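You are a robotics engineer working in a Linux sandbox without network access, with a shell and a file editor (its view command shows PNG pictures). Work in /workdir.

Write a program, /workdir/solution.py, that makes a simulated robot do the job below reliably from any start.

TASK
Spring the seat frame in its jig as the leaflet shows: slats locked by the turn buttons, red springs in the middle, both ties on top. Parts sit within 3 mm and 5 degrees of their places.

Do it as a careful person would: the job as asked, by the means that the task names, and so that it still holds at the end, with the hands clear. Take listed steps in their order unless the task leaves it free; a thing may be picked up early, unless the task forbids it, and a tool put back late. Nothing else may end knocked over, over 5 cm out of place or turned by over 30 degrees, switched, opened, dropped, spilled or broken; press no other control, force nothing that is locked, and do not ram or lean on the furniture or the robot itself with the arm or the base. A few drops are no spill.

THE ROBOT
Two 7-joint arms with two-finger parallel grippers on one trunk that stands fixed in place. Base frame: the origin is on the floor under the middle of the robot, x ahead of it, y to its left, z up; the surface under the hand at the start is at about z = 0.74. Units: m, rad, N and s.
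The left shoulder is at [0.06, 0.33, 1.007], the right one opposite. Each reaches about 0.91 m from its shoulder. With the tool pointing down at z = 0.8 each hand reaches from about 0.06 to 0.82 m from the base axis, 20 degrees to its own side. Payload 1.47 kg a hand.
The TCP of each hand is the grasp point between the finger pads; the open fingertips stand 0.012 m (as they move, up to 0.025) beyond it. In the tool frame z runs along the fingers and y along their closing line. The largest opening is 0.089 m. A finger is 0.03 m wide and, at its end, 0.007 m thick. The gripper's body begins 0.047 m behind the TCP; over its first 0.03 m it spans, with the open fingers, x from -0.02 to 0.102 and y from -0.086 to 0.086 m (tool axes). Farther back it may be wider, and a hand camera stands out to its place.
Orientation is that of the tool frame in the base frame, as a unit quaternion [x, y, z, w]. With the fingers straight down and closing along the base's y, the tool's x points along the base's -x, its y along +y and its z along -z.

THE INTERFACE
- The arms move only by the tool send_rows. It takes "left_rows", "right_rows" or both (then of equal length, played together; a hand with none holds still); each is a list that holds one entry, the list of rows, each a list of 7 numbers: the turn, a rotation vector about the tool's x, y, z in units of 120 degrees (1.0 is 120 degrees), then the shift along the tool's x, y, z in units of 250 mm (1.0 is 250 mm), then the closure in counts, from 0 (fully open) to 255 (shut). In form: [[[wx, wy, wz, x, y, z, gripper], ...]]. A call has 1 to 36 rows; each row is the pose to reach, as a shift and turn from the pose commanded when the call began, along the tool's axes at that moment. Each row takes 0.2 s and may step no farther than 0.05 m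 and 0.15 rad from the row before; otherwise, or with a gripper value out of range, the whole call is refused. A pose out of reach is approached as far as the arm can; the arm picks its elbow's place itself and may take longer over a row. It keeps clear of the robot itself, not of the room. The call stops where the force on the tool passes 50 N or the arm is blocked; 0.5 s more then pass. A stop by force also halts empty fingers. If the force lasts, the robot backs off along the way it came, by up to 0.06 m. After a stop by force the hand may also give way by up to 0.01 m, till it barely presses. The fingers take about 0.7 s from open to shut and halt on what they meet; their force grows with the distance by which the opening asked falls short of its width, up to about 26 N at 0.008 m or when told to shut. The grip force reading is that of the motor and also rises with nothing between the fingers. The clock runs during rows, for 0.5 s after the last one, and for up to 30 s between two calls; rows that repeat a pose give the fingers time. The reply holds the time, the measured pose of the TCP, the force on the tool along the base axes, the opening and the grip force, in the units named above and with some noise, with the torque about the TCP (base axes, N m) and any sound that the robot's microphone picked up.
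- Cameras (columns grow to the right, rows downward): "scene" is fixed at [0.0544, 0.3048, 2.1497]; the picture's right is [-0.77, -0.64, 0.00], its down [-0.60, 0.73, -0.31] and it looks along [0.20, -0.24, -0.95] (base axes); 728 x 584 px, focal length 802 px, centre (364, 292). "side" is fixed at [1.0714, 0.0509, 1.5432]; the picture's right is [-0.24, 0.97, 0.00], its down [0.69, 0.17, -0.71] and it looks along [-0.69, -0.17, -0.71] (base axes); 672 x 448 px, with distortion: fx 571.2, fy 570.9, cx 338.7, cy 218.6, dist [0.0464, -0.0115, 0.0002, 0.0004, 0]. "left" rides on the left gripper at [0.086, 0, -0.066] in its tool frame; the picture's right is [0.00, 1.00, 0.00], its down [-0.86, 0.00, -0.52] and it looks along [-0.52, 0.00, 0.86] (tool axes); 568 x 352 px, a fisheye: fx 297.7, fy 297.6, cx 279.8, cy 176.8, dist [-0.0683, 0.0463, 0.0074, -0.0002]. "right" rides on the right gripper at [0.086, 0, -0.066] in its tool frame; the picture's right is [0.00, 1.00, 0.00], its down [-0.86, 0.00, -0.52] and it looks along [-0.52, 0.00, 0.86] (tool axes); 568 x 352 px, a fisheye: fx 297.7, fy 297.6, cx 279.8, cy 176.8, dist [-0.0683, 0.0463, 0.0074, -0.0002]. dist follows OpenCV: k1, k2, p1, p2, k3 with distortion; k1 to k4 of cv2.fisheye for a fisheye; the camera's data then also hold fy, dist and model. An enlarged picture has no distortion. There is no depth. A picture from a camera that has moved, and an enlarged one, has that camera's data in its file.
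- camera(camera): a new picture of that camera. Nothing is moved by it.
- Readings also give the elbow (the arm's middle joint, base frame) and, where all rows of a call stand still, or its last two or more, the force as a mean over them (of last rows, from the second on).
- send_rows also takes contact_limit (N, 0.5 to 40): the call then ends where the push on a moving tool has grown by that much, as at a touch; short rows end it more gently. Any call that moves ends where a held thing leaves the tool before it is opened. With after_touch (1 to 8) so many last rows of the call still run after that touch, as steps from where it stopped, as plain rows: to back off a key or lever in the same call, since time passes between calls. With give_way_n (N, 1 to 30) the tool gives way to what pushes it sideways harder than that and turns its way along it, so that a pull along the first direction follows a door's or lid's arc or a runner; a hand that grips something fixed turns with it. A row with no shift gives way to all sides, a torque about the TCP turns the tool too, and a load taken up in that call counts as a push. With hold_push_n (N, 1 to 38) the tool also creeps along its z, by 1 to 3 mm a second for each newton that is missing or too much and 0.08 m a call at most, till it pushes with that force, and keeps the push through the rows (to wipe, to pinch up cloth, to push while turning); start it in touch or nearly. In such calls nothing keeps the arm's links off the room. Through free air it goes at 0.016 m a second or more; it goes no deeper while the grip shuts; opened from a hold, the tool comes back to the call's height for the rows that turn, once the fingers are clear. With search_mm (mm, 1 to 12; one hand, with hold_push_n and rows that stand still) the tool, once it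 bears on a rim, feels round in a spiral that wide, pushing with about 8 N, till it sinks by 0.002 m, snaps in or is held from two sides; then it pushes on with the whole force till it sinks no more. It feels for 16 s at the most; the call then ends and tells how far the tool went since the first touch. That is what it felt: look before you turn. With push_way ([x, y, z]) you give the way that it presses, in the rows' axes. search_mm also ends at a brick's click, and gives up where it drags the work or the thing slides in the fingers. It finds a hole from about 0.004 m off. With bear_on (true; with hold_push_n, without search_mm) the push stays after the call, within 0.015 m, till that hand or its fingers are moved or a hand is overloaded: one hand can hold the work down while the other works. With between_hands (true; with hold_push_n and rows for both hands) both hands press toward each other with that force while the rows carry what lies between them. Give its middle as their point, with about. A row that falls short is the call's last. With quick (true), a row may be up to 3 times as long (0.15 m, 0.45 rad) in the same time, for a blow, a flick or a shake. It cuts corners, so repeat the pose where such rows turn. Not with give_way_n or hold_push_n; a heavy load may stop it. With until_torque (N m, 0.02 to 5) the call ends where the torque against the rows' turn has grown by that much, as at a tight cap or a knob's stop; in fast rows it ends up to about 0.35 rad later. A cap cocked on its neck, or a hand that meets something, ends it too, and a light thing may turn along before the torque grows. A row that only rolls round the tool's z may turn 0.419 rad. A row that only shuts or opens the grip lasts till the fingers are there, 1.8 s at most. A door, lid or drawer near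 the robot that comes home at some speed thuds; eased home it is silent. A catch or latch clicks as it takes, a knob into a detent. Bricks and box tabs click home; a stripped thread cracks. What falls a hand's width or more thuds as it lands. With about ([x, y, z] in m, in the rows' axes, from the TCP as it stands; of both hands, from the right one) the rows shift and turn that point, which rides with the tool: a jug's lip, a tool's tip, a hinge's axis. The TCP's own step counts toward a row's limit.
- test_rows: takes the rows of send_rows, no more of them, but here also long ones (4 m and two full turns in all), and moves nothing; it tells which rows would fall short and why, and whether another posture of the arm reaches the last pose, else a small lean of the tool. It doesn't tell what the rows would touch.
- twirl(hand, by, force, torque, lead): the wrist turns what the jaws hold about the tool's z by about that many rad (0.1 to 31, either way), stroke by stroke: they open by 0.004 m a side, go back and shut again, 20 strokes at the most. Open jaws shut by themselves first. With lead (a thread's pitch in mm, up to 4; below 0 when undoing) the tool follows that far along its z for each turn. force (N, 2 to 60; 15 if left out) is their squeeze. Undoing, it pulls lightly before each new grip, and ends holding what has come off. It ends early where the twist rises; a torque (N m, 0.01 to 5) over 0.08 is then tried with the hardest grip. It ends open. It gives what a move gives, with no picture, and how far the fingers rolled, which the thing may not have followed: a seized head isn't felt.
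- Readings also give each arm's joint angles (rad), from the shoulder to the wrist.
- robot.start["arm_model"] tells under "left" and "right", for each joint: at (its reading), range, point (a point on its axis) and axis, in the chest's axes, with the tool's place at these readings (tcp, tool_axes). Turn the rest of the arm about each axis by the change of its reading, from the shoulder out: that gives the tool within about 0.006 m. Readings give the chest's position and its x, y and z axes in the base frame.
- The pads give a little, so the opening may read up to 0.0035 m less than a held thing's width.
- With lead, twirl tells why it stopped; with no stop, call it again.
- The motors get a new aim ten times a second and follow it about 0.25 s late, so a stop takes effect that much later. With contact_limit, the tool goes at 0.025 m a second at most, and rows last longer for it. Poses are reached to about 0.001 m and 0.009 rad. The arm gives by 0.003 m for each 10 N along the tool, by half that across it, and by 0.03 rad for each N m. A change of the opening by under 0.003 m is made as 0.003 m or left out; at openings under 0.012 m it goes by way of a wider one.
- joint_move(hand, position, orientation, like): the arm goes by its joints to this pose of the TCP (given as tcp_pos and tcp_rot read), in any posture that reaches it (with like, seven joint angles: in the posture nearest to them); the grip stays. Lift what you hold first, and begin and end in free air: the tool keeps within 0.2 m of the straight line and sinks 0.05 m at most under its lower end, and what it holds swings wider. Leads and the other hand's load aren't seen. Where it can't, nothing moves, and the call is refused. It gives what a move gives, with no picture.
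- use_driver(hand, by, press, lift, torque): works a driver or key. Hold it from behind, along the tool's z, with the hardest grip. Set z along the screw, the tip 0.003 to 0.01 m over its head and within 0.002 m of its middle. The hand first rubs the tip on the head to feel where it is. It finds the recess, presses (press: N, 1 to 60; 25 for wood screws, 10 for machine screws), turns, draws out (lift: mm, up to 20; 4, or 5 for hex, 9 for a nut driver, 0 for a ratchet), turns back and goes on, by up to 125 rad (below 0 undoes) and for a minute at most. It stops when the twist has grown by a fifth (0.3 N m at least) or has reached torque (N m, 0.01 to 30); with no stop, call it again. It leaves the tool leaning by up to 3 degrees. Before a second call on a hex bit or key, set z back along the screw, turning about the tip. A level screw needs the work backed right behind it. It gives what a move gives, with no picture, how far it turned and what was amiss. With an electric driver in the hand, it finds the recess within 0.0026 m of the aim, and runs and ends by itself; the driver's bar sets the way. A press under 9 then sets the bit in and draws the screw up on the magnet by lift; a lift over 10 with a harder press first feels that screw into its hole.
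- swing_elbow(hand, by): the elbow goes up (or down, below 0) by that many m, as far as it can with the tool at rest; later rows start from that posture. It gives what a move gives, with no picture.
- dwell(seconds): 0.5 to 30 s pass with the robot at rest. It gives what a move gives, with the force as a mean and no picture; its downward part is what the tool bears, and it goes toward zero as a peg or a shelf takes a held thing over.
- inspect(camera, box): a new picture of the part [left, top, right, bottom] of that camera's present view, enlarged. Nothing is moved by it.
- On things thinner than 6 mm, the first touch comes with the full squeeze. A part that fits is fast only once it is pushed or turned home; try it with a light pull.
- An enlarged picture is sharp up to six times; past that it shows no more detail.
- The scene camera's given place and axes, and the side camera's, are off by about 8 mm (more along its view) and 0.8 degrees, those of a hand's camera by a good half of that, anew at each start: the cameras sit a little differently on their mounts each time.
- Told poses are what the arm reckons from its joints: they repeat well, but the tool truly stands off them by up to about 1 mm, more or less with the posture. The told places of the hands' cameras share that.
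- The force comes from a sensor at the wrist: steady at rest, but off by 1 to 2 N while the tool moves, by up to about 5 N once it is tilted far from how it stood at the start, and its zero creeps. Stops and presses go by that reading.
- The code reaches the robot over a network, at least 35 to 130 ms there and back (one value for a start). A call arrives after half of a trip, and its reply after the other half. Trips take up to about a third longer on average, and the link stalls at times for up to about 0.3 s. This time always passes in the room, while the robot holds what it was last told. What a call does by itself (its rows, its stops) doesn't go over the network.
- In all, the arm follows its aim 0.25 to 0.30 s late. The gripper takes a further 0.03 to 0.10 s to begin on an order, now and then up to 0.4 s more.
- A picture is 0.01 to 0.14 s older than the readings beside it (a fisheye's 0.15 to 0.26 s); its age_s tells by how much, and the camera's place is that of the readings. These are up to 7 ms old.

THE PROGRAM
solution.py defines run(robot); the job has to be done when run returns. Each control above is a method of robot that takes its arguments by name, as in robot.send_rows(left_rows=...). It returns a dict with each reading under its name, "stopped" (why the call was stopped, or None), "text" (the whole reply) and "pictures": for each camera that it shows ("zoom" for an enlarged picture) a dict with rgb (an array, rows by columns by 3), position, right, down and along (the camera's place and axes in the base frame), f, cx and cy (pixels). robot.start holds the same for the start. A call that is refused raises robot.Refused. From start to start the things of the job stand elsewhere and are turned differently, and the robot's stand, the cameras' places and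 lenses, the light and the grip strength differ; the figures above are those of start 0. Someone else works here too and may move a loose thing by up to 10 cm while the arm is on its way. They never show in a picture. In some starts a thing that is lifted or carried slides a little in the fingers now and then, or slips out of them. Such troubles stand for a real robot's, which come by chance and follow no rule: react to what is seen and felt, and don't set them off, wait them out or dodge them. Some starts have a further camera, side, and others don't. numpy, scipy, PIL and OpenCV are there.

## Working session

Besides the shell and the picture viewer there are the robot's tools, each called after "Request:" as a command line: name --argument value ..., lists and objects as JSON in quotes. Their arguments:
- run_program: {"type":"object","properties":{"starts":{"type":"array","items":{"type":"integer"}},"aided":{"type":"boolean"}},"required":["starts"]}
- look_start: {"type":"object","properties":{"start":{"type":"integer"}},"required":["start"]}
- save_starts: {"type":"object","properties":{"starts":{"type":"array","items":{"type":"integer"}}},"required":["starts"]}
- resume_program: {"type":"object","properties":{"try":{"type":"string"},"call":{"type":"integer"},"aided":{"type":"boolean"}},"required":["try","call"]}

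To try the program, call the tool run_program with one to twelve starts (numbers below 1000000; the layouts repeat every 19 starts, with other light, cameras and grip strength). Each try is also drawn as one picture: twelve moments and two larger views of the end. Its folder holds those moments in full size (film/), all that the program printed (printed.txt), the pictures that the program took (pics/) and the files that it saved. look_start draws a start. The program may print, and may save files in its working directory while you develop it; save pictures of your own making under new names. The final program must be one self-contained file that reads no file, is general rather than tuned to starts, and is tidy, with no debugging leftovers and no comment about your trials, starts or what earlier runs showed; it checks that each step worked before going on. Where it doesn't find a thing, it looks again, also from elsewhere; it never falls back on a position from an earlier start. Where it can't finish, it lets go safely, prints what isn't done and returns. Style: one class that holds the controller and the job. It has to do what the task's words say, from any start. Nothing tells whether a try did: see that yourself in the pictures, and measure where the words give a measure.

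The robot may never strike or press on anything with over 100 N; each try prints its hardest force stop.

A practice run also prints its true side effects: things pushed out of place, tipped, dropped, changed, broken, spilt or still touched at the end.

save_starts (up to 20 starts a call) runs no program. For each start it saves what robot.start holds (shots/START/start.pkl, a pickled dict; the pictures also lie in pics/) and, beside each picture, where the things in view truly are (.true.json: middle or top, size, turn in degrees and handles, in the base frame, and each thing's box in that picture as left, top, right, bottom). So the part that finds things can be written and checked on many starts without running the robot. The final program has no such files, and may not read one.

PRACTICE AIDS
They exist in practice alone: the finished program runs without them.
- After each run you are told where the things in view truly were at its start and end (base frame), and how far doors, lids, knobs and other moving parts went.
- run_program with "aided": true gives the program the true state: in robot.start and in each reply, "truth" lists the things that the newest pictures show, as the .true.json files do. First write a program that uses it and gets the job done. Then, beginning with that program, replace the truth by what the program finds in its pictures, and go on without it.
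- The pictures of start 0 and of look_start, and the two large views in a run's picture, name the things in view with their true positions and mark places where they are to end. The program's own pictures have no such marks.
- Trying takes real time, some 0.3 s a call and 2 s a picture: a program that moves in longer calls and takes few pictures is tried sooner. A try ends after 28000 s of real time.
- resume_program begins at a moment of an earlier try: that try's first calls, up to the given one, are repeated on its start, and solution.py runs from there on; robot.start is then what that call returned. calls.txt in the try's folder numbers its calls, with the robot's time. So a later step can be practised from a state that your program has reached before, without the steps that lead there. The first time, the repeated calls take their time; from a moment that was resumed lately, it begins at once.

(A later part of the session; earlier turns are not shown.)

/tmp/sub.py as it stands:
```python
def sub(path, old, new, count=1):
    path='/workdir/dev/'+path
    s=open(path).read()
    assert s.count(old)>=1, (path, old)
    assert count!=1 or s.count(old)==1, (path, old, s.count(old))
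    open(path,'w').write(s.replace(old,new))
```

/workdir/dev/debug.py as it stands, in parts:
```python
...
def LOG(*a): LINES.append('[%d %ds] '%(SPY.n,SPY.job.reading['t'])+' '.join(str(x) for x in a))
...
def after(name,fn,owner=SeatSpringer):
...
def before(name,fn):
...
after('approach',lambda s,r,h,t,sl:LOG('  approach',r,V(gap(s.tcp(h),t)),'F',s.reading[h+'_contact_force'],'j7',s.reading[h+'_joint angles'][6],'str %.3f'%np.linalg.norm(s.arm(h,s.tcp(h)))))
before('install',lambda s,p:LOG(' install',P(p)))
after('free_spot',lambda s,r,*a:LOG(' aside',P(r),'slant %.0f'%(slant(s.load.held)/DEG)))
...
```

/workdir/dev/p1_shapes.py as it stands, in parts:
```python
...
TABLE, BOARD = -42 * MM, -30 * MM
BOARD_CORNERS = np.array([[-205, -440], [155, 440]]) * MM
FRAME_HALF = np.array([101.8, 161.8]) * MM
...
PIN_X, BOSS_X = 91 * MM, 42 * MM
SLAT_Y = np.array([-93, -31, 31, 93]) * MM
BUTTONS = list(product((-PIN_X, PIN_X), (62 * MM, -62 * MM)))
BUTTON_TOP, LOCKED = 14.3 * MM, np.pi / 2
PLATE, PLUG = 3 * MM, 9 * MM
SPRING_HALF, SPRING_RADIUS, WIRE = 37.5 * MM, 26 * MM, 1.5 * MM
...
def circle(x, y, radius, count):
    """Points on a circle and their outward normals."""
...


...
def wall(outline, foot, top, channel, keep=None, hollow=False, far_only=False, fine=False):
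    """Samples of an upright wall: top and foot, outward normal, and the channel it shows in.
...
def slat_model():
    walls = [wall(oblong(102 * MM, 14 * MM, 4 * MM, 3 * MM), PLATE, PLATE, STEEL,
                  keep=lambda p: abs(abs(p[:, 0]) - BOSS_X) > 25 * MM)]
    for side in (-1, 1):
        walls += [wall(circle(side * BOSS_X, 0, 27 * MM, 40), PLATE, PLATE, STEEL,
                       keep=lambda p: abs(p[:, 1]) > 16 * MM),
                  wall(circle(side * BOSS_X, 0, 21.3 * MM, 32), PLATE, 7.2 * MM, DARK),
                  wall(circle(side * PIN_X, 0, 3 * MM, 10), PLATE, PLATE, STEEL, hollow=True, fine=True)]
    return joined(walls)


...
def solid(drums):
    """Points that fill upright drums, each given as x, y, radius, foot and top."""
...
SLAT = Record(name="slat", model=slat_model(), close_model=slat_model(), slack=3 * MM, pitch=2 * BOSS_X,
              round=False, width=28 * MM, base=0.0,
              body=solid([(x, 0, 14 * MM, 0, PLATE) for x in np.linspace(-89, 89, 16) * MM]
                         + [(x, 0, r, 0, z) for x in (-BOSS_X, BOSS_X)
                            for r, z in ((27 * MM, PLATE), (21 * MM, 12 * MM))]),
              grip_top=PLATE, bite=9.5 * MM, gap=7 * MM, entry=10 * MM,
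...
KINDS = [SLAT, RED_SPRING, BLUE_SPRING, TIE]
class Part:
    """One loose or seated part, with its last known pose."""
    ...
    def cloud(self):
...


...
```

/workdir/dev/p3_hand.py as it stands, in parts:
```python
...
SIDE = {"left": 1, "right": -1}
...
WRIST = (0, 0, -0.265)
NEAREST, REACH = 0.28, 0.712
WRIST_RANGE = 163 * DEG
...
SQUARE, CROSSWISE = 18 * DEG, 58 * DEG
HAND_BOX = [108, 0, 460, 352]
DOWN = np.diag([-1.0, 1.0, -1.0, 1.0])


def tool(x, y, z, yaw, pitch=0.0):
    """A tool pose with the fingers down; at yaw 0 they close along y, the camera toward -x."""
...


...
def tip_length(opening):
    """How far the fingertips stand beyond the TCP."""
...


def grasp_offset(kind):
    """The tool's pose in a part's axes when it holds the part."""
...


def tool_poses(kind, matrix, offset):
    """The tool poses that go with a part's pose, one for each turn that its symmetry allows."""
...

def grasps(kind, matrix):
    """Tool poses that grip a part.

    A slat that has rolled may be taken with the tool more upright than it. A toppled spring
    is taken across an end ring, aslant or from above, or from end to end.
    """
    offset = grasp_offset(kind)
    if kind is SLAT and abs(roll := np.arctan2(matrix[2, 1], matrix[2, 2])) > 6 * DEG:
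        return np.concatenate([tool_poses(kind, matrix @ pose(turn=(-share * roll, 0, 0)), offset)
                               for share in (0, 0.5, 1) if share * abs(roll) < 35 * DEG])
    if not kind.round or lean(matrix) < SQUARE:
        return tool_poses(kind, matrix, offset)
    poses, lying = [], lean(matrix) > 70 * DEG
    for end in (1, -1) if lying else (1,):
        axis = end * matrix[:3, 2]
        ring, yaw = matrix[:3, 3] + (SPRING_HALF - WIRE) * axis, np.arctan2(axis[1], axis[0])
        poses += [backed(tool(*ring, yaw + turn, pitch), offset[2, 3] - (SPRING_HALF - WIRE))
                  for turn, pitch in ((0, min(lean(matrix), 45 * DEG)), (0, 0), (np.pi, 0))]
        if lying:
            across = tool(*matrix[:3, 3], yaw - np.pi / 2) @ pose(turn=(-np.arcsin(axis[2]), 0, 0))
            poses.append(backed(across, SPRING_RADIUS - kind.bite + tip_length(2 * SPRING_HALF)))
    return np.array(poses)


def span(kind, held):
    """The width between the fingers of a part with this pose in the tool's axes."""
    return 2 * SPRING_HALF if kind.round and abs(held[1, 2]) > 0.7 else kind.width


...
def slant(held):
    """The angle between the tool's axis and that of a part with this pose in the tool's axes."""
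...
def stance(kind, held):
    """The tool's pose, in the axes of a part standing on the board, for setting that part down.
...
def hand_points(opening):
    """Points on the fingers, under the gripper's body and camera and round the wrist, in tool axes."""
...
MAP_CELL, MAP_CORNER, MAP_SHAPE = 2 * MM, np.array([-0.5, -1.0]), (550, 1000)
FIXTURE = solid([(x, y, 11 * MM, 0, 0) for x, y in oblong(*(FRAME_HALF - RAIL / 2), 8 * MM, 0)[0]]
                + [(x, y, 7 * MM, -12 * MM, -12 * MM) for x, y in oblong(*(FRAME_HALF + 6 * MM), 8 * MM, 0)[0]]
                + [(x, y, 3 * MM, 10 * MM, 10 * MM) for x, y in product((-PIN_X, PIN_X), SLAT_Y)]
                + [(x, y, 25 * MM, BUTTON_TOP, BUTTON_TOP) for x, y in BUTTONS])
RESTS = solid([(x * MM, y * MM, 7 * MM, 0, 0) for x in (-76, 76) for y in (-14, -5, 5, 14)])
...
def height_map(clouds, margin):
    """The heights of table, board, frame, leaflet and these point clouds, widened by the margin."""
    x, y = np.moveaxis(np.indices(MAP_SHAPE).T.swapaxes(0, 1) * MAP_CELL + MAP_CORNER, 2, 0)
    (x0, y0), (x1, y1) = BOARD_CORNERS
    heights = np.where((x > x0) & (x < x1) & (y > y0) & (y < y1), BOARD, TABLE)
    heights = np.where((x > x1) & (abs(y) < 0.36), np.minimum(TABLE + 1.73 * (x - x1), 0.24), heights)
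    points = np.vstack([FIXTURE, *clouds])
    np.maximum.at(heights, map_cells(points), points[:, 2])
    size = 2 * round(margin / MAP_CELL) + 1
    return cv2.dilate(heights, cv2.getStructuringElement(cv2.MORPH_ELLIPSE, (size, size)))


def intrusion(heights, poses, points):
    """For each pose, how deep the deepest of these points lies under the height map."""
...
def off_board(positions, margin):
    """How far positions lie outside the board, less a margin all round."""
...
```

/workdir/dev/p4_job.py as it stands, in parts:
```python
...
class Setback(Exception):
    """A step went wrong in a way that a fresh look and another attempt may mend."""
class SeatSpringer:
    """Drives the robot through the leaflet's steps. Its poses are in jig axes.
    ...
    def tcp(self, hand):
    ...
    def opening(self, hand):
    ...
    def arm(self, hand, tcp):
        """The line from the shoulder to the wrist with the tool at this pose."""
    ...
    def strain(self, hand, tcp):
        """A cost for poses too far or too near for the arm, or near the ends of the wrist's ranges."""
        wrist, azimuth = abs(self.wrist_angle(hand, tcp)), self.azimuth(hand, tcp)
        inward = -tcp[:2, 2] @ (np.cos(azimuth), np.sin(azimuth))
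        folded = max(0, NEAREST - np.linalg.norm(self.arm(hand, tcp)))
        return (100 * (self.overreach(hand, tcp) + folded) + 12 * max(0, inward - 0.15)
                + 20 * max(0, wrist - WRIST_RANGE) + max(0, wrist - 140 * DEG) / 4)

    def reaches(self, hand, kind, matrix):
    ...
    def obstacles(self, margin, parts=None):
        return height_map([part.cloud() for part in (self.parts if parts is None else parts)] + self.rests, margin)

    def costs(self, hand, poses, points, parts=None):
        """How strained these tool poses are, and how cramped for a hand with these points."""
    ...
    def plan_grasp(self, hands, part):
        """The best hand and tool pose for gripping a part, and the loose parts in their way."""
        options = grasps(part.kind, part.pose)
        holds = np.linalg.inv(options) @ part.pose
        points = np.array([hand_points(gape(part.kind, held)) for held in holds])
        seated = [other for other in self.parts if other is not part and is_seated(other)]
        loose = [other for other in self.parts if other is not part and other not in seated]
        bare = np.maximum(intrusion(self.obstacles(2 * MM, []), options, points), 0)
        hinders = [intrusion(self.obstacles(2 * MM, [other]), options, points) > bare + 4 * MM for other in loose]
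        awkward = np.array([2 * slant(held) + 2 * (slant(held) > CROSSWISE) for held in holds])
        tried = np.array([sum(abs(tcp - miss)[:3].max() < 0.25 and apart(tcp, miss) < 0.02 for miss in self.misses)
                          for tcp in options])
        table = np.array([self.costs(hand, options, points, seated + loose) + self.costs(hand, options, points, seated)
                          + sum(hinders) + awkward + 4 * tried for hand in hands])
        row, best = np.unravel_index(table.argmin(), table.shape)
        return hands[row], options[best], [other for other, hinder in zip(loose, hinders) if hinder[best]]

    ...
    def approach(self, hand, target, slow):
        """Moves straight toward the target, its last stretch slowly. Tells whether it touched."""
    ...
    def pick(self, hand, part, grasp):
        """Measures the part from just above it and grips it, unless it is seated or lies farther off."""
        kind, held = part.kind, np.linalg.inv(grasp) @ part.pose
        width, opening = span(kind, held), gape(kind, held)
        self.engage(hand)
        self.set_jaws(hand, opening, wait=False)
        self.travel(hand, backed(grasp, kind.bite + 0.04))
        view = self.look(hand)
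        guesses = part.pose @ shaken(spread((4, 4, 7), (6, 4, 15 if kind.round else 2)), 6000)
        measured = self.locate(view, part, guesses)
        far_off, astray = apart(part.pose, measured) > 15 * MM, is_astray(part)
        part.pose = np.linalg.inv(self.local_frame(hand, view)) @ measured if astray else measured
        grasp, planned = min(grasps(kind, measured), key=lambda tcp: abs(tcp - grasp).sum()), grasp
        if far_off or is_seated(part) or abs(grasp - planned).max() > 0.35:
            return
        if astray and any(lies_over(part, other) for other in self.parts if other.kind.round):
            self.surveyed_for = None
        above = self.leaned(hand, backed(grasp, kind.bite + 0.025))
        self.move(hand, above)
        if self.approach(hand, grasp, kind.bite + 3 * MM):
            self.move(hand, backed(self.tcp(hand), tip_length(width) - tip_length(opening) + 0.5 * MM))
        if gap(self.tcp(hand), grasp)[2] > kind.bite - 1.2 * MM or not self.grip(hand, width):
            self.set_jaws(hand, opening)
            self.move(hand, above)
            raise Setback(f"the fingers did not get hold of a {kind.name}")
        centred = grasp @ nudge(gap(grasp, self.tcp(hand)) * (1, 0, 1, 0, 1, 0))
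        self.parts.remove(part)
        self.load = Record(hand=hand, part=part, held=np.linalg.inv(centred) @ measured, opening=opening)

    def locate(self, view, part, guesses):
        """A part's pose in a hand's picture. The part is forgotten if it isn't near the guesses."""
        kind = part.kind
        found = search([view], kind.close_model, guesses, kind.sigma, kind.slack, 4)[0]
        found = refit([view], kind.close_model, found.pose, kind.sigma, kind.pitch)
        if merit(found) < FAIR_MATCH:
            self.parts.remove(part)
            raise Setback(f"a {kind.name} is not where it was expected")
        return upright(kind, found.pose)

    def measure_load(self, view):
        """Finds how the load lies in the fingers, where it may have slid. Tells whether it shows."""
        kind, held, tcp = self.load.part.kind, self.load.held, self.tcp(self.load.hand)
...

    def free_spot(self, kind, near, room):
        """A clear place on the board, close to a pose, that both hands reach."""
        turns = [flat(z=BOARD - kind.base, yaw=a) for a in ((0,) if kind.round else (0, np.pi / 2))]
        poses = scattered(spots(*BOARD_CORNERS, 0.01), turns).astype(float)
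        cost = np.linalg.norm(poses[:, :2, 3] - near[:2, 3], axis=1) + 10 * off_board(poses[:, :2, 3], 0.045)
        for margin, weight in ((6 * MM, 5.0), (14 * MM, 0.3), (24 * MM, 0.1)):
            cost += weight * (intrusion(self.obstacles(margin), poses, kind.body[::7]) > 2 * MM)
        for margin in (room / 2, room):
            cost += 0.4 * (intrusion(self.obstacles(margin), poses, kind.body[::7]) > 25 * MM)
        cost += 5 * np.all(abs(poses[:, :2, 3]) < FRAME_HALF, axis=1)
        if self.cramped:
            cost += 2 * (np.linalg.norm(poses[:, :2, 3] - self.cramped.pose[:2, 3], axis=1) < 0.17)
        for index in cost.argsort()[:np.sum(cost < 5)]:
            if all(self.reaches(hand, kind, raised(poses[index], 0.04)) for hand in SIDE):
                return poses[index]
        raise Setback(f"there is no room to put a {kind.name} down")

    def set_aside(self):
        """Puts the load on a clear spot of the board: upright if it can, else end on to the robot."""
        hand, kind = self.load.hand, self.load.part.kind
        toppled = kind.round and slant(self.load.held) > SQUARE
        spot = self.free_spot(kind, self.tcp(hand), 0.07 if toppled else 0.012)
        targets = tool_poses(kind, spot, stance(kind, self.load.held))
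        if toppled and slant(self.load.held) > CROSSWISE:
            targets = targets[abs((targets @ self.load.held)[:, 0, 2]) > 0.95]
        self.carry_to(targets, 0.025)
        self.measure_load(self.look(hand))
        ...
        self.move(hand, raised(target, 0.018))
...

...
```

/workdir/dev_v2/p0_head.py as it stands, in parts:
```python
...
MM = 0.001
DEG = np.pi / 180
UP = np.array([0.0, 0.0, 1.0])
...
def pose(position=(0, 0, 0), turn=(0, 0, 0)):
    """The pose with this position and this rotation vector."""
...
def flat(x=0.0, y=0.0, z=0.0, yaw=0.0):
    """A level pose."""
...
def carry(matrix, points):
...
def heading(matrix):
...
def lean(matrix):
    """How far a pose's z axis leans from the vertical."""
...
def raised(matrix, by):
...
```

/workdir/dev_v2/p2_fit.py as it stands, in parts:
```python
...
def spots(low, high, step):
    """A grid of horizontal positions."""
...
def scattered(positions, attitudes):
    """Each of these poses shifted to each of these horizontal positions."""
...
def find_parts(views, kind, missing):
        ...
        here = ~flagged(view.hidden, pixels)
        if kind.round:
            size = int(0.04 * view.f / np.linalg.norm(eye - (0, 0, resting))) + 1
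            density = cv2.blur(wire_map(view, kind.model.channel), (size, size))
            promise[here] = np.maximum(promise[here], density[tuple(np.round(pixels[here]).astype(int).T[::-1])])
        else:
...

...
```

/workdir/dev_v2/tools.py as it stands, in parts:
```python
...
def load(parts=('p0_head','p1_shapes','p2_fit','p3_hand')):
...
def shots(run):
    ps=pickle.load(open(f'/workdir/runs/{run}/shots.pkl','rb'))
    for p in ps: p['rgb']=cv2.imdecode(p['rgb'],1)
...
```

```bash
cd /workdir && cp /tmp/sub.py dev/sub.py && python3 - <<'E'
import sys; sys.path.insert(0,'/workdir/dev')
from sub import sub
sub('p1_shapes.py','PLATE, PLUG = 3 * MM, 9 * MM','PLATE, PLUG, BOSS_RADIUS = 3 * MM, 9 * MM, 21.3 * MM')
sub('p1_shapes.py','wall(circle(side * BOSS_X, 0, 21.3 * MM, 32)','wall(circle(side * BOSS_X, 0, BOSS_RADIUS, 32)')
sub('p1_shapes.py','((27 * MM, PLATE), (21 * MM, 12 * MM))','((27 * MM, PLATE), (BOSS_RADIUS, 12 * MM))')
sub('p3_hand.py','''    A slat that has rolled may be taken with the tool more upright than it. A toppled spring
    is taken across an end ring, aslant or from above, or from end to end.
    """
    offset = grasp_offset(kind)
    if kind is SLAT and abs(roll := np.arctan2(matrix[2, 1], matrix[2, 2])) > 6 * DEG:
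        return np.concatenate([tool_poses(kind, matrix @ pose(turn=(-share * roll, 0, 0)), offset)
                               for share in (0, 0.5, 1) if share * abs(roll) < 35 * DEG])
''','''    A slat is taken across its waist or, with no room beside it, lengthwise by a boss.
    A toppled spring is taken across an end ring, aslant or from above, or from end to end.
    """
    offset = grasp_offset(kind)
    if kind is SLAT:
        level = flat(*matrix[:3, 3], heading(matrix)) if lean(matrix) < 2 * DEG else matrix
        by_boss = [tool(x, 0, PLATE - 4.5 * MM + tip_length(2 * BOSS_RADIUS), np.pi / 2) for x in (-BOSS_X, BOSS_X)]
        return np.concatenate([tool_poses(kind, level, hold) for hold in (offset, *by_boss)])
''')
sub('p3_hand.py','''    return 2 * SPRING_HALF if kind.round and abs(held[1, 2]) > 0.7 else kind.width
''','''    if kind.round:
        return 2 * SPRING_HALF if abs(held[1, 2]) > 0.7 else kind.width
    return 2 * BOSS_RADIUS if abs(held[1, 0]) > 0.7 else kind.width
''')
sub('p3_hand.py','''FIXTURE = solid(''','''SWEEPS = solid([(x, y, 25 * MM, 0, 0) for x, y in BUTTONS])
FIXTURE = solid(''')
sub('p3_hand.py','''                + [(x, y, 3 * MM, 10 * MM, 10 * MM) for x, y in product((-PIN_X, PIN_X), SLAT_Y)]
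                + [(x, y, 25 * MM, BUTTON_TOP, BUTTON_TOP) for x, y in BUTTONS])''','''                + [(x, y, 3 * MM, 10 * MM, 10 * MM) for x, y in product((-PIN_X, PIN_X), SLAT_Y)])''')
sub('p3_hand.py','''"""The heights of table, board, frame, leaflet and these point clouds, widened by the margin."""''','''"""The heights of table, board, leaflet and these point clouds, widened by the margin."""''')
sub('p3_hand.py','np.vstack([FIXTURE, *clouds])','np.vstack(clouds)')
sub('p3_hand.py','NEAREST, REACH = 0.28, 0.712','NEAREST, REACH, TRUNK = 0.28, 0.712, 0.24')
sub('p4_job.py','''        return height_map([part.cloud() for part in (self.parts if parts is None else parts)] + self.rests, margin)''',
'''        clouds = [part.cloud() for part in (self.parts if parts is None else parts)]
        return height_map([FIXTURE, SWEEPS + BUTTON_TOP * UP, *self.rests, *clouds], margin)''')
sub('p4_job.py','''        folded = max(0, NEAREST - np.linalg.norm(self.arm(hand, tcp)))
''','''        folded = max(0, NEAREST - np.linalg.norm(self.arm(hand, tcp)), TRUNK - carry(self.jig[hand] @ tcp, WRIST)[0])
''')
sub('p4_job.py','''        awkward = np.array([2 * slant(held) + 2 * (slant(held) > CROSSWISE) for held in holds])
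''','''        awkward = np.array([2 * slant(held) + 2 * (slant(held) > CROSSWISE or span(part.kind, held) != part.kind.width)
                            for held in holds])
''')
sub('p4_job.py','''        self.load = Record(hand=hand, part=part, held=np.linalg.inv(centred) @ measured, opening=opening)
''','''        self.load = Record(hand=hand, part=part, held=np.linalg.inv(centred) @ measured, opening=opening)
        self.work_free()

    def work_free(self):
        """Draws the load sideways out from under any slat or button that overhangs it."""
        hand, body = self.load.hand, carry(self.load.held, self.load.part.kind.body)
        eaves = [carry(part.pose, SLAT.body * (1, 1, 0)) for part in self.parts if part.kind is SLAT]
        shifts = np.array(sorted(spots((-0.024, -0.024), (0.024, 0.024), 3 * MM), key=np.linalg.norm))
        poses = scattered(shifts, [raised(self.tcp(hand), 3 * MM)]).astype(float)
        caught = intrusion(height_map([SWEEPS, *eaves], 4 * MM), poses, body) > 0
        if caught[0] and not caught.all():
            bumps = np.maximum(intrusion(self.obstacles(0), poses, body), 0)
            self.approach(hand, poses[np.argmin(caught + bumps + np.linalg.norm(shifts, axis=1))], 0.03)
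''')
sub('p4_job.py','''    def free_spot(self, kind, near, room):
        """A clear place on the board, close to a pose, that both hands reach."""
        turns = [flat(z=BOARD - kind.base, yaw=a) for a in ((0,) if kind.round else (0, np.pi / 2))]
        poses = scattered(spots(*BOARD_CORNERS, 0.01), turns).astype(float)
        cost = np.linalg.norm(poses[:, :2, 3] - near[:2, 3], axis=1) + 10 * off_board(poses[:, :2, 3], 0.045)
        for margin, weight in ((6 * MM, 5.0), (14 * MM, 0.3), (24 * MM, 0.1)):
            cost += weight * (intrusion(self.obstacles(margin), poses, kind.body[::7]) > 2 * MM)
        for margin in (room / 2, room):
            cost += 0.4 * (intrusion(self.obstacles(margin), poses, kind.body[::7]) > 25 * MM)
        cost += 5 * np.all(abs(poses[:, :2, 3]) < FRAME_HALF, axis=1)
        if self.cramped:
            cost += 2 * (np.linalg.norm(poses[:, :2, 3] - self.cramped.pose[:2, 3], axis=1) < 0.17)
        for index in cost.argsort()[:np.sum(cost < 5)]:
            if all(self.reaches(hand, kind, raised(poses[index], 0.04)) for hand in SIDE):
                return poses[index]
        raise Setback(f"there is no room to put a {kind.name} down")
''','''    def free_spot(self, room, lying):
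        """A clear place on the board for the load, close by, where it is easy to take up again."""
        kind, near = self.load.part.kind, self.tcp(self.load.hand)
        turns = [flat(z=BOARD - kind.base, yaw=a) for a in ((0,) if kind.round else (0, np.pi / 2))]
        poses = scattered(spots(*BOARD_CORNERS, 0.01), turns).astype(float)
        body = carry(ON_ITS_SIDE, kind.body[::7]) if lying else kind.body[::7]
        cost = np.linalg.norm(poses[:, :2, 3] - near[:2, 3], axis=1) + 10 * off_board(poses[:, :2, 3], 0.045)
        for margin, weight in ((6 * MM, 50), (14 * MM, 0.3), (24 * MM, 0.1)):
            cost += weight * (intrusion(self.obstacles(margin), poses, body) > 2 * MM)
        for margin in (room / 2, room):
            cost += 0.4 * (intrusion(self.obstacles(margin), poses, body) > 25 * MM)
        if self.cramped:
            cost += 2 * (np.linalg.norm(poses[:, :2, 3] - self.cramped.pose[:2, 3], axis=1) < 0.17)
        clear = (cost < 50) & np.any(abs(poses[:, :2, 3]) > FRAME_HALF, axis=1)
        poses, cost = poses[clear], cost[clear]
        if lying and clear.any():
            aslant = poses @ grasps(kind, ON_ITS_SIDE)[0]
            cost += np.min([self.costs(hand, aslant, hand_points(self.load.opening)) for hand in SIDE], axis=0)
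        for spot in poses[cost.argsort()]:
            if all(self.reaches(hand, kind, raised(spot, 0.04)) for hand in SIDE):
                return spot
        raise Setback(f"there is no room to put a {kind.name} down")
''')
sub('p4_job.py','''        spot = self.free_spot(kind, self.tcp(hand), 0.07 if toppled else 0.012)
        targets = tool_poses(kind, spot, stance(kind, self.load.held))
        if toppled and slant(self.load.held) > CROSSWISE:
''','''        lying = kind.round and slant(self.load.held) > CROSSWISE
        spot = self.free_spot(0.07 if toppled else 0.012, lying)
        targets = tool_poses(kind, spot, stance(kind, self.load.held))
        if lying:
''')
sub('p3_hand.py','''DOWN = np.diag([-1.0, 1.0, -1.0, 1.0])
''','''DOWN = np.diag([-1.0, 1.0, -1.0, 1.0])
ON_ITS_SIDE = pose((0, 0, SPRING_RADIUS - SPRING_HALF), (0, -np.pi / 2, 0))
''')
E
cat > dev/mkresume.py <<'E'
import sys,pickle,numpy as np
run,n=sys.argv[1],int(sys.argv[2])
S=pickle.load(open(f'/workdir/runs/{run}/shots.pkl','rb'))
jig={};mount={}
for p in S:
    if p['n']<=n+8 or p['cam'] not in mount:
        jig[p['cam']]=p['jig'].tolist()
        if p['mount'] is not None: mount[p['cam']]=p['mount'].tolist()
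p=min((p for p in S if p['n']>=n),key=lambda p:p['n'])
first=next(p for p in S if sum(k=='slat' for k,_ in p['parts'])>=4)
st=dict(jig=jig,mount=mount,parts=[(k,m.tolist()) for k,m in p['parts']],buttons=[float(b) for b in p['buttons']],slats=[m.tolist() for k,m in first['parts'] if k=='slat'],stop=int(sys.argv[3]) if len(sys.argv)>3 else 0)
open('/workdir/dev/resume.py','w').write('ST='+repr(st)+'''
_init=SeatSpringer.__init__
def init(s,robot):
    _init(s,robot); r=robot._r.camera(camera='scene'); robot.start={**robot.start,**r}; s.reading=robot.start
    s.jig={k:np.array(v) for k,v in ST['jig'].items()}; s.mount={k:np.array(v) for k,v in ST['mount'].items()}
    s.frame_found=True; s.buttons=ST['buttons']; K={k.name:k for k in KINDS}
    s.parts=[Part(K[k],np.array(m)) for k,m in ST['parts']]
    s.rests=[carry(flat(*np.array(m)[:2,3],BOARD+8*MM,heading(np.array(m))),RESTS) for m in ST['slats']]
SeatSpringer.__init__=init
_adv=SeatSpringer.advance; CNT=[0]
def advance(s):
    CNT[0]+=1
    return True if ST['stop'] and CNT[0]>ST['stop'] and not s.load else _adv(s)
SeatSpringer.advance=advance
''')
E
cat > build.sh <<'E'
#!/bin/sh
cd /workdir
cat dev/p0_head.py dev/p1_shapes.py dev/p2_fit.py dev/p3_hand.py dev/p4_job.py > solution.py
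[ "$1" = final ] || cat dev/debug.py >> solution.py
[ "$1" = drop ] && cat dev/drop.py >> solution.py
[ "$1" = resume ] && python3 dev/mkresume.py $2 $3 $4 && cat dev/resume.py >> solution.py
python3 -c "import solution"
E
python3 - <<'E'
import sys; sys.path.insert(0,'/workdir/dev')
from sub import sub
sub('debug.py',"before('install'","after('grip',lambda s,r,h,w:r or LOG('  no grip',s.opening(h),'F',s.reading[h+'_contact_force']))\nbefore('install'")
E
./build.sh resume 017_start1 114 4; sed -n 112,120p runs/017_start1/calls.txt
```

```text
112 237.6 s send_rows
113 243.0 s send_rows
114 243.9 s joint_move
115 244.0 s inspect
116 244.1 s inspect
117 244.2 s inspect
118 244.3 s inspect
119 258.3 s send_rows
120 259.4 s dwell
```

```bash
cd /workdir && ./build.sh resume 017_start1 133 5
```

```text
(no output)
```

Request:
resume_program --try "runs/017_start1" --call 133

```text
start 1: the program ran to its end; ended at 386 s after 62 calls; force stops 0; side effects: none; picture: runs/018_start1/film.png
truly, at the start (base frame, m): steel spring slat middle [0.445, 0.135, 0.766], turned 0.0 degrees; steel spring slat middle [0.445, -0.095, 0.766], turned 0.0 degrees; steel spring slat middle [0.61, -0.205, 0.766], turned -90.0 degrees; steel spring slat middle [0.61, -0.285, 0.766], turned -90.0 degrees; blue coil spring middle [0.505, 0.245, 0.789], turned -90.0 degrees; blue coil spring middle [0.547, 0.33, 0.789], turned -50.0 degrees; red coil spring middle [0.465, 0.33, 0.789], turned -10.0 degrees; red coil spring middle [0.578, 0.245, 0.789], turned 30.0 degrees; red coil spring middle [0.651, 0.245, 0.789], turned 70.0 degrees; red coil spring middle [0.711, 0.33, 0.789], turned 110.0 degrees; blue coil spring middle [0.629, 0.33, 0.789],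 turned 150.0 degrees; blue coil spring middle [0.724, 0.245, 0.789], turned -170.0 degrees; spring tie middle [0.6, 0.416, 0.763], turned 0.0 degrees; spring tie middle [0.611, -0.394, 0.763], turned -10.0 degrees; front right turn button middle [0.524, -0.042, 0.791], turned to 0.0 degrees (shut 0.0, open 90.0); front left turn button middle [0.524, 0.082, 0.791], turned to 0.0 degrees (shut 0.0, open 90.0)
truly, at the end (base frame, m): steel spring slat middle [0.614, 0.112, 0.788], turned 90.0 degrees; steel spring slat middle [0.614, 0.05, 0.788], turned -90.0 degrees; steel spring slat middle [0.615, -0.012, 0.788], turned -90.0 degrees; steel spring slat middle [0.616, -0.073, 0.788], turned -90.0 degrees; blue coil spring middle [0.505, 0.245, 0.789], turned -90.0 degrees; blue coil spring middle [0.547, 0.33, 0.789], turned -50.0 degrees; red coil spring middle [0.465, 0.33, 0.789], turned -10.0 degrees; red coil spring middle [0.578, 0.245, 0.789], turned 30.0 degrees; red coil spring middle [0.651, 0.245, 0.789], turned 70.0 degrees; red coil spring middle [0.711, 0.33, 0.789], turned 110.0 degrees; blue coil spring middle [0.629, 0.33, 0.789], turned 150.0 degrees; blue coil spring middle [0.724, 0.245, 0.789], turned -170.0 degrees; spring tie middle [0.6, 0.416, 0.763], turned 0.0 degrees; spring tie middle [0.611, -0.394, 0.763], turned -10.0 degrees
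truly, parts that move: front right turn button turns from 0 (shut) to 90 (open) degrees: 0 at the start, 0 to 90 on the way, 90 at the end; front left turn button turns from 0 (shut) to 90 (open) degrees: 0 at the start, 0 to 90 on the way, 90 at the end; back left turn button turns from 0 (shut) to 90 (open) degrees: 0 at the start, 0 to 0 on the way, 0 at the end; back right turn button turns from 0 (shut) to 90 (open) degrees: 0 at the start, 0 to 0 on the way, 0 at the end
[61] Not done: 2 x turn button, 4 x red spring, 4 x blue spring, 2 x tie
```

```bash
cd /workdir && cut -c1-170 runs/018_start1/log.txt | head -24; ./build.sh resume 017_start17 80 3
```

```text
[8 289s] survey slat missing [0, 0, 0, 0] buttons [0, 0, 0, 0] tie(-2.7 -414.8 -33.3 y169.9 t1.6); tie(-16.4 394.7 -27.7 y-179.9 t0.9); blu(-67.0 310.9 3.8 y-48.2 t0.2); 
[8 289s] PICK right slat (-3.4 -189.5 -20.6 y-180.0 t18.7)  pitch 19 span 43
[11 297s]   locate (-2.8 -189.7 -22.2 y180.0 t19.3) moved [-0.6 0.7 -1.4 -11.5 0.3 -0.4] 0.99 0.99 seen 0.97
[13 301s]   approach True [-0.1 -0.1 3.9 5.2 -0.4 -4.3] F [-0.2, -0.6, 0.3] j7 -1.576 str 0.513
[15 304s]   gripped w 0.0428 held [0.8 42.0 28.2]
[15 304s]  install (0.0 -31.0 0.0 y0.0 t0.0)
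[18 309s]   load True moved [0.7 0.0 0.4 1.1 -4.7 4.6] 0.37 0.29 seen 0.70
[18 309s]   frame [-0.4 -0.2 -0.1 -0.2 0.1 0.0]
[22 314s]   settle [0.2 0.9 0.1 -0.2 -0.0 -2.4]
[23 317s]   approach False [0.5 -0.6 1.3 -0.2 -0.0 -2.4] F [0.3, -0.3, -0.6] j7 -0.855 str 0.606
[28 322s]   frame [-0.5 -0.2 -0.3 -0.2 0.3 1.5]
[28 322s]   locate (-0.0 -31.7 -0.8 y180.0 t0.4) moved [0.1 0.0 -0.5 7.4 0.6 0.6] 0.97 0.97 seen 0.97
[28 322s]   released (0.4 -31.5 -0.6 y179.9 t0.4)
[34 329s] survey slat missing [0, 0, 0, 0] buttons [0, 0, 0, 0] tie(-2.7 -414.8 -33.3 y169.9 t1.6); tie(-16.4 394.7 -27.7 y-179.9 t0.9); blu(-67.0 310.9 3.8 y-48.2 t0.2);
[34 329s] BUTTON 0
[37 337s]   frame [-0.2 -0.1 0.2 -0.3 0.1 -1.9]
[37 337s]   button left 0.0 1.00 1.00 seen 1.00
[38 339s]   settle [-0.2 -0.3 -0.3 -2.3 -2.1 -0.2]
[39 341s]   approach False [0.2 0.2 0.3 -0.3 5.9 -0.2] F [-0.3, -0.5, -0.5] j7 0.028 str 0.532
[45 352s]   frame [-0.3 -0.3 0.0 -0.2 -0.1 0.3]
[45 352s]   button left 90.0 0.82 0.38 seen 1.00
[45 352s] BUTTON 1
[48 357s]   frame [-0.2 -0.1 -0.1 -0.0 -0.1 -0.0]
[48 357s]   button left 0.0 0.93 0.90 seen 1.00
```

Request:
resume_program --try "runs/017_start17" --call 80

```text
start 17: the program ran to its end; ended at 258 s after 44 calls; force stops 0; side effects: none; picture: runs/019_start17/film.png
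truly, at the start (base frame, m): steel spring slat middle [0.345, 0.135, 0.766], turned 0.0 degrees; steel spring slat middle [0.345, -0.095, 0.766], turned 0.0 degrees; steel spring slat middle [0.51, -0.205, 0.766], turned -90.0 degrees; steel spring slat middle [0.51, -0.285, 0.766], turned -90.0 degrees; blue coil spring middle [0.405, 0.245, 0.789], turned -90.0 degrees; blue coil spring middle [0.447, 0.33, 0.789], turned -50.0 degrees; red coil spring middle [0.365, 0.33, 0.789], turned -10.0 degrees; red coil spring middle [0.478, 0.245, 0.789], turned 30.0 degrees; red coil spring middle [0.551, 0.245, 0.789], turned 70.0 degrees; red coil spring middle [0.611, 0.33, 0.789], turned 110.0 degrees; blue coil spring middle [0.529, 0.33, 0.789], turned 150.0 degrees; blue coil spring middle [0.624, 0.245, 0.789], turned -170.0 degrees; spring tie middle [0.5, 0.416, 0.763], turned 0.0 degrees; spring tie middle [0.5, -0.37, 0.763], turned 0.0 degrees; front right turn button middle [0.424, -0.042, 0.791], turned to -0.0 degrees (shut 0.0, open 90.0); front left turn button middle [0.424, 0.082, 0.791], turned to -0.0 degrees (shut 0.0, open 90.0)
truly, at the end (base frame, m): steel spring slat middle [0.516, 0.113, 0.788], turned -90.0 degrees; steel spring slat middle [0.516, 0.051, 0.788], turned 90.0 degrees; steel spring slat middle [0.51, -0.205, 0.766], turned -90.0 degrees; steel spring slat middle [0.51, -0.285, 0.766], turned -90.0 degrees; blue coil spring middle [0.405, 0.245, 0.789], turned -90.0 degrees; blue coil spring middle [0.447, 0.33, 0.789], turned -50.0 degrees; red coil spring middle [0.365, 0.33, 0.789], turned -10.0 degrees; red coil spring middle [0.478, 0.245, 0.789], turned 30.0 degrees; red coil spring middle [0.551, 0.245, 0.789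], turned 70.0 degrees; red coil spring middle [0.611, 0.33, 0.789], turned 110.0 degrees; blue coil spring middle [0.529, 0.33, 0.789], turned 150.0 degrees; blue coil spring middle [0.624, 0.245, 0.789], turned -170.0 degrees; spring tie middle [0.5, 0.416, 0.763], turned 0.0 degrees; spring tie middle [0.5, -0.37, 0.763], turned 0.0 degrees
truly, parts that move: front right turn button turns from 0 (shut) to 90 (open) degrees: -0 at the start, -0 to -0 on the way, 0 at the end; front left turn button turns from 0 (shut) to 90 (open) degrees: -0 at the start, -0 to -0 on the way, 0 at the end; back left turn button turns from 0 (shut) to 90 (open) degrees: -0 at the start, -0 to -0 on the way, 0 at the end
[43] Not done: 2 x slat, 4 x turn button, 4 x red spring, 4 x blue spring, 2 x tie
```

```bash
cd /workdir && cut -c1-170 runs/019_start17/log.txt | head -24; python3 dev/pic.py 018_start1 11 18 28 019_start17 11 19 26
```

```text
[14 196s] cal right [-1.0 -0.5 -8.6 -1.2 -4.7 -4.5] (514.4 20.1 781.9 y0.1 t0.0) 0.93 0.92 seen 0.77
[21 205s] survey slat missing [0, 0, 0, 0] buttons [0, 0, 0, 0] tie(-14.0 394.7 -23.2 y-0.3 t2.8); tie(-15.1 -390.9 -30.5 y-0.1 t0.3); blu(13.9 310.0 6.0 y169.1 t0.3); bl
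[21 205s] PICK left slat (-141.2 121.8 -23.9 y97.5 t4.2)  pitch 4 span 43
[24 221s]   locate (-142.1 121.5 -26.0 y97.7 t2.6) moved [-0.3 0.9 -2.0 -46.7 8.9 2.1] 0.84 0.84 seen 0.96
[26 226s]   approach True [-0.1 -1.0 3.6 2.7 -1.8 3.6] F [-0.1, 0.0, 0.9] j7 -0.106 str 0.352
[29 231s]   approach True [-3.3 1.0 -2.8 -2.0 0.0 8.0] F [1.8, 0.5, -1.4] j7 -0.086 str 0.347
[29 231s]   gripped w 0.0428 held [-0.5 42.0 28.8]
[29 231s]  install (0.0 93.0 0.0 y0.0 t0.0)
[33 240s]   load True moved [0.8 0.2 0.1 -1.8 -3.8 -1.3] 0.55 0.34 seen 0.69
[33 240s]   frame [0.2 0.3 0.1 0.1 -0.0 -0.2]
[35 243s]   settle [-0.2 0.3 -0.3 0.6 0.5 1.1]
[36 246s]   approach False [-0.1 0.0 1.2 2.0 -0.9 1.1] F [-0.3, 0.1, 0.9] j7 -1.599 str 0.548
[41 251s]   frame [0.1 0.5 0.1 0.2 -0.0 -0.9]
[41 251s]   locate (0.3 93.5 -0.7 y-0.4 t0.8) moved [-0.1 0.5 -0.5 12.3 -5.2 -7.7] 0.97 0.97 seen 0.96
[41 251s]   released (0.1 93.1 -0.8 y-0.3 t0.8)
[43 258s] ## Not done: 2 x slat, 4 x turn button, 4 x red spring, 4 x blue spring, 2 x tie | 0.97 0.97 seen 0.96
[43 258s] cpu 12
```

View /workdir/v/a.png

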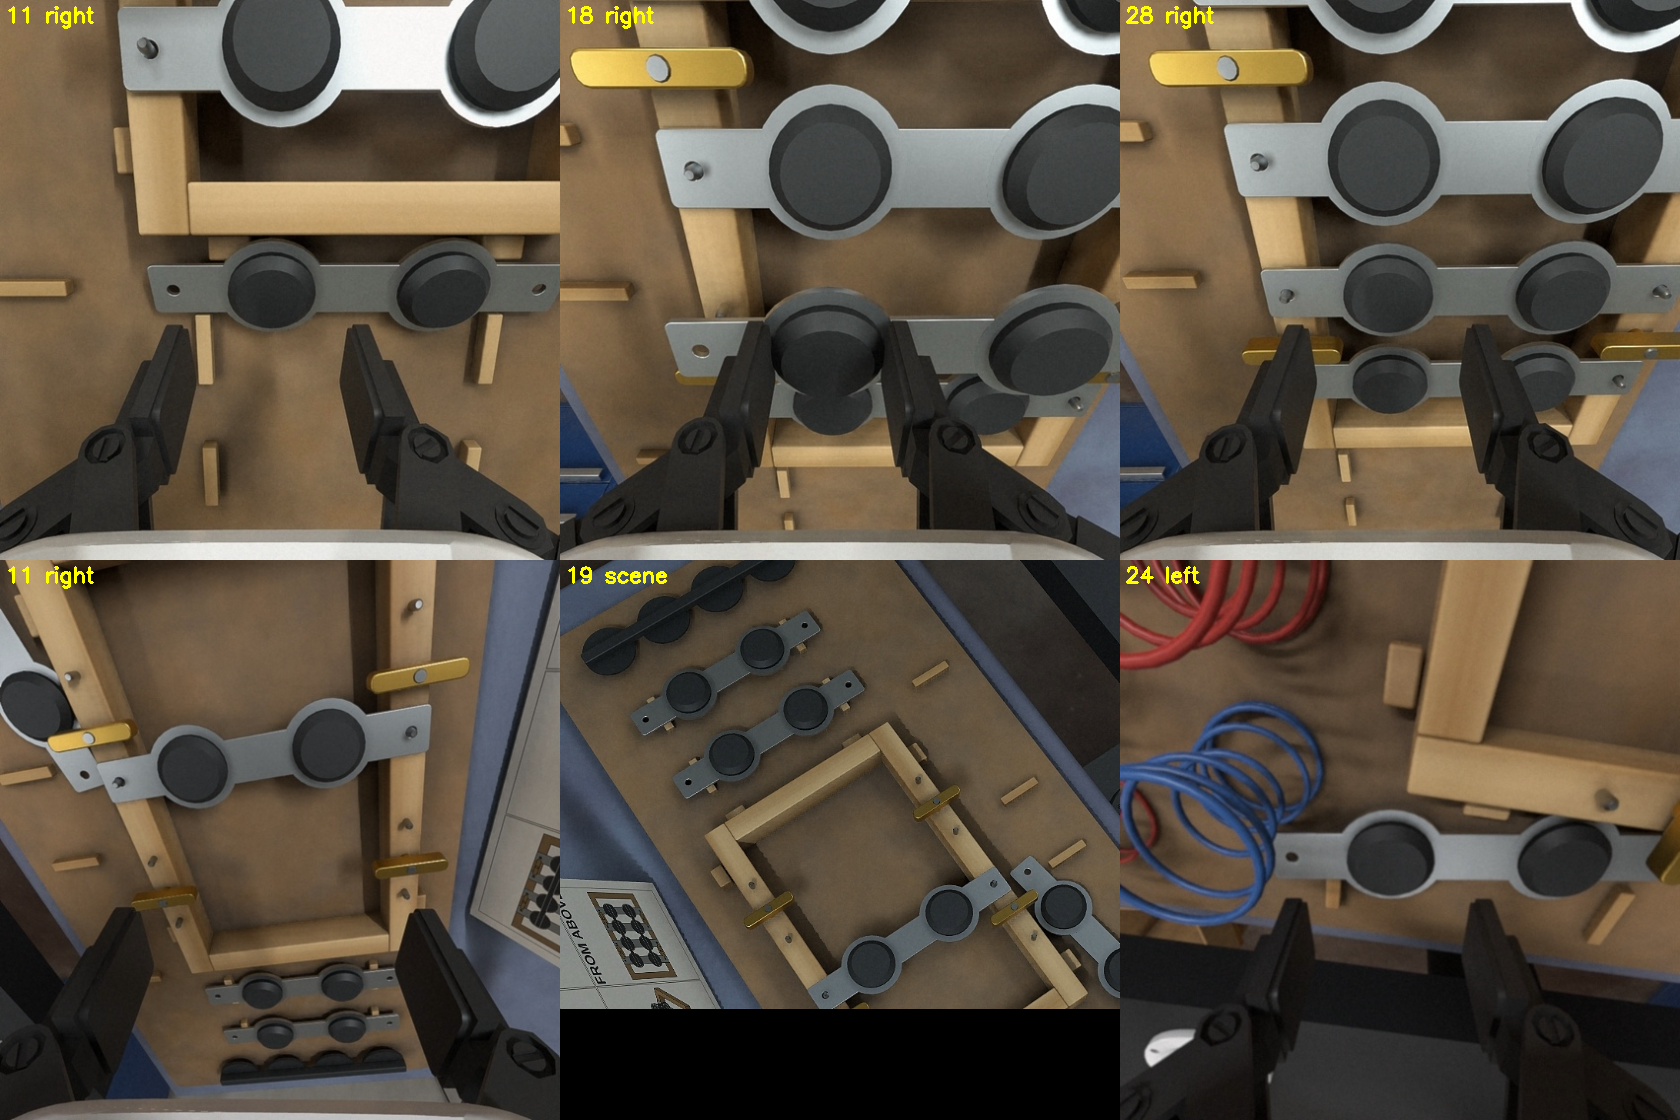

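```bash
cd /workdir && ./build.sh resume 017_start18 146 2
```

```text
(no output)
```

Request:
resume_program --try "runs/017_start18" --call 146

```text
start 18: the program ran to its end; ended at 364 s after 31 calls; force stops 0; side effects: none; picture: runs/020_start18/film.png
truly, at the start (base frame, m): steel spring slat middle [0.395, 0.035, 0.766], turned 0.0 degrees; steel spring slat middle [0.395, -0.195, 0.766], turned 0.0 degrees; steel spring slat middle [0.56, -0.305, 0.766], turned -90.0 degrees; steel spring slat middle [0.56, -0.385, 0.766], turned -90.0 degrees; blue coil spring middle [0.455, 0.145, 0.789], turned -90.0 degrees; blue coil spring middle [0.497, 0.23, 0.789], turned -50.0 degrees; red coil spring middle [0.415, 0.23, 0.789], turned -10.0 degrees; red coil spring middle [0.528, 0.145, 0.789], turned 30.0 degrees; red coil spring middle [0.601, 0.145, 0.789], turned 70.0 degrees; red coil spring middle [0.661, 0.23, 0.789], turned 110.0 degrees; blue coil spring middle [0.579, 0.23, 0.789], turned 150.0 degrees; blue coil spring middle [0.674, 0.145, 0.789], turned -170.0 degrees; spring tie middle [0.55, 0.316, 0.763], turned 0.0 degrees; spring tie middle [0.55, -0.47, 0.763], turned 0.0 degrees; front right turn button middle [0.474, -0.142, 0.791], turned to -0.0 degrees (shut 0.0, open 90.0); front left turn button middle [0.474, -0.018, 0.791], turned to -0.0 degrees (shut 0.0, open 90.0)
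truly, at the end (base frame, m): steel spring slat middle [0.565, 0.013, 0.788], turned 90.0 degrees; steel spring slat middle [0.565, -0.049, 0.788], turned -90.0 degrees; steel spring slat middle [0.564, -0.111, 0.788], turned -90.0 degrees; steel spring slat middle [0.565, -0.173, 0.788], turned 90.0 degrees; blue coil spring middle [0.455, 0.145, 0.789], turned -90.0 degrees; blue coil spring middle [0.497, 0.23, 0.789], turned -50.0 degrees; red coil spring middle [0.415, 0.23, 0.789], turned -10.0 degrees; red coil spring middle [0.528, 0.145, 0.789], turned 30.0 degrees; red coil spring middle [0.601, 0.145, 0.789], turned 70.0 degrees; red coil spring middle [0.661, 0.23, 0.789], turned 110.0 degrees; blue coil spring middle [0.579, 0.23, 0.789], turned 150.0 degrees; blue coil spring middle [0.674, 0.145, 0.789], turned -170.0 degrees; spring tie middle [0.55, 0.316, 0.763], turned 0.0 degrees; spring tie middle [0.55, -0.47, 0.763], turned 0.0 degrees; yellow air stapler hose coupler middle [0.306, 0.882, 0.762], turned -82.0 degrees; yellow air stapler magazine slide middle [0.415, 0.818, 0.762], slid to 0.0 (shut 0.0, open 0.11)
truly, parts that move: front right turn button turns from 0 (shut) to 90 (open) degrees: -0 at the start, -0 to -0 on the way, 0 at the end; front left turn button turns from 0 (shut) to 90 (open) degrees: -0 at the start, -0 to -0 on the way, 0 at the end; yellow air stapler magazine slide slides from 0 (shut) to 110 (open) mm: 0 at the start, 0 to 0 on the way, 0 at the end; back left turn button turns from 0 (shut) to 90 (open) degrees: 0 at the start, 0 to 0 on the way, 0 at the end; back right turn button turns from 0 (shut) to 90 (open) degrees: 0 at the start, 0 to 0 on the way, 0 at the end
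[30] Not done: 4 x turn button, 4 x red spring, 4 x blue spring, 2 x tie
```

```bash
cd /workdir && cut -c1-170 runs/020_start18/log.txt | head -24; ./build.sh resume 017_start18 416 9
```

```text
[8 306s] survey slat missing [0, 0, 0, 0] buttons [0, 0, 0, 0] tie(-15.5 -391.2 -31.5 y-0.2 t1.2); tie(-14.3 393.8 -27.0 y179.6 t1.9); blu(108.9 225.3 4.7 y149.9 t0.0); b
[8 306s] PICK right slat (-3.6 -268.6 -30.2 y0.4 t0.7)  pitch 0 span 43
[11 323s]   locate (-3.1 -268.3 -30.3 y0.6 t1.3) moved [0.5 0.3 -0.1 35.1 2.7 3.4] 0.98 0.98 seen 0.92
[13 328s]   approach True [0.1 0.3 3.3 -0.0 -2.9 1.5] F [0.0, 0.0, 0.7] j7 1.906 str 0.544
[15 331s]   gripped w 0.0428 held [0.1 42.0 27.7]
[15 331s]  install (0.0 -93.0 0.0 y0.0 t0.0)
[19 342s]   load True moved [1.1 -0.6 0.0 -1.1 -0.3 -6.3] 0.57 0.50 seen 0.65
[19 342s]   frame [0.0 0.0 0.1 -0.2 0.0 0.2]
[23 348s]   settle [-0.3 0.2 -0.0 0.6 -3.6 3.0]
[24 351s]   approach True [0.3 -0.0 1.7 -0.7 -2.2 -2.7] F [-0.2, 0.2, -1.7] j7 -0.604 str 0.492
[28 355s]   frame [0.2 0.2 -0.1 -0.0 -0.0 -0.5]
[28 355s]   locate (0.3 -93.0 -0.7 y179.7 t0.5) moved [-0.3 -0.5 -0.4 11.1 -0.9 -2.4] 0.95 0.95 seen 0.88
[28 355s]   released (0.2 -93.1 -0.6 y179.8 t0.5)
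[30 364s] ## Not done: 4 x turn button, 4 x red spring, 4 x blue spring, 2 x tie | 0.95 0.95 seen 0.88
[30 364s] cpu 12
```

Request:
resume_program --try "runs/017_start18" --call 416

```text
start 18: the program ran to its end; ended at 962 s after 68 calls; force stops 0; side effects: none; picture: runs/021_start18/film.png
truly, at the start (base frame, m): steel spring slat middle [0.395, 0.035, 0.766], turned 0.0 degrees; steel spring slat middle [0.395, -0.195, 0.766], turned 0.0 degrees; steel spring slat middle [0.56, -0.305, 0.766], turned -90.0 degrees; steel spring slat middle [0.56, -0.385, 0.766], turned -90.0 degrees; blue coil spring middle [0.455, 0.145, 0.789], turned -90.0 degrees; blue coil spring middle [0.497, 0.23, 0.789], turned -50.0 degrees; red coil spring middle [0.415, 0.23, 0.789], turned -10.0 degrees; red coil spring middle [0.528, 0.145, 0.789], turned 30.0 degrees; red coil spring middle [0.601, 0.145, 0.789], turned 70.0 degrees; red coil spring middle [0.661, 0.23, 0.789], turned 110.0 degrees; blue coil spring middle [0.579, 0.23, 0.789], turned 150.0 degrees; blue coil spring middle [0.674, 0.145, 0.789], turned -170.0 degrees; spring tie middle [0.55, 0.316, 0.763], turned 0.0 degrees; spring tie middle [0.55, -0.47, 0.763], turned 0.0 degrees; front right turn button middle [0.474, -0.142, 0.791], turned to -0.0 degrees (shut 0.0, open 90.0); front left turn button middle [0.474, -0.018, 0.791], turned to -0.0 degrees (shut 0.0, open 90.0)
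truly, at the end (base frame, m): steel spring slat middle [0.565, 0.012, 0.788], turned 90.0 degrees; steel spring slat middle [0.565, -0.049, 0.788], turned -90.0 degrees; steel spring slat middle [0.565, -0.112, 0.788], turned -90.0 degrees; steel spring slat middle [0.565, -0.173, 0.788], turned -90.0 degrees; blue coil spring middle [0.455, 0.145, 0.789], turned -90.0 degrees; blue coil spring middle [0.497, 0.23, 0.789], turned -50.0 degrees; red coil spring middle [0.523, -0.05, 0.823], turned -10.0 degrees; red coil spring middle [0.608, -0.111, 0.823], turned 29.0 degrees; red coil spring middle [0.522, -0.112, 0.823], turned -111.0 degrees; red coil spring middle [0.42, 0.26, 0.777], turned -91.0 degrees; blue coil spring middle [0.579, 0.23, 0.789], turned 150.0 degrees; blue coil spring middle [0.674, 0.145, 0.789], turned -170.0 degrees; spring tie middle [0.55, 0.316, 0.763], turned 0.0 degrees; spring tie middle [0.55, -0.47, 0.763], turned 0.0 degrees; yellow air stapler hose coupler middle [0.306, 0.882, 0.762], turned -82.0 degrees; yellow air stapler magazine slide middle [0.415, 0.818, 0.762], slid to 0.0 (shut 0.0, open 0.11)
truly, parts that move: front right turn button turns from 0 (shut) to 90 (open) degrees: -0 at the start, -0 to 90 on the way, 90 at the end; front left turn button turns from 0 (shut) to 90 (open) degrees: -0 at the start, -0 to 90 on the way, 90 at the end; yellow air stapler magazine slide slides from 0 (shut) to 110 (open) mm: 0 at the start, 0 to 0 on the way, 0 at the end; back right turn button turns from 0 (shut) to 90 (open) degrees: 0 at the start, 0 to 89.8 on the way, 89.8 at the end; back left turn button turns from 0 (shut) to 90 (open) degrees: 0 at the start, 0 to 89.9 on the way, 89.9 at the end
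[67] Not done: 1 x red spring, 4 x blue spring, 2 x tie
```

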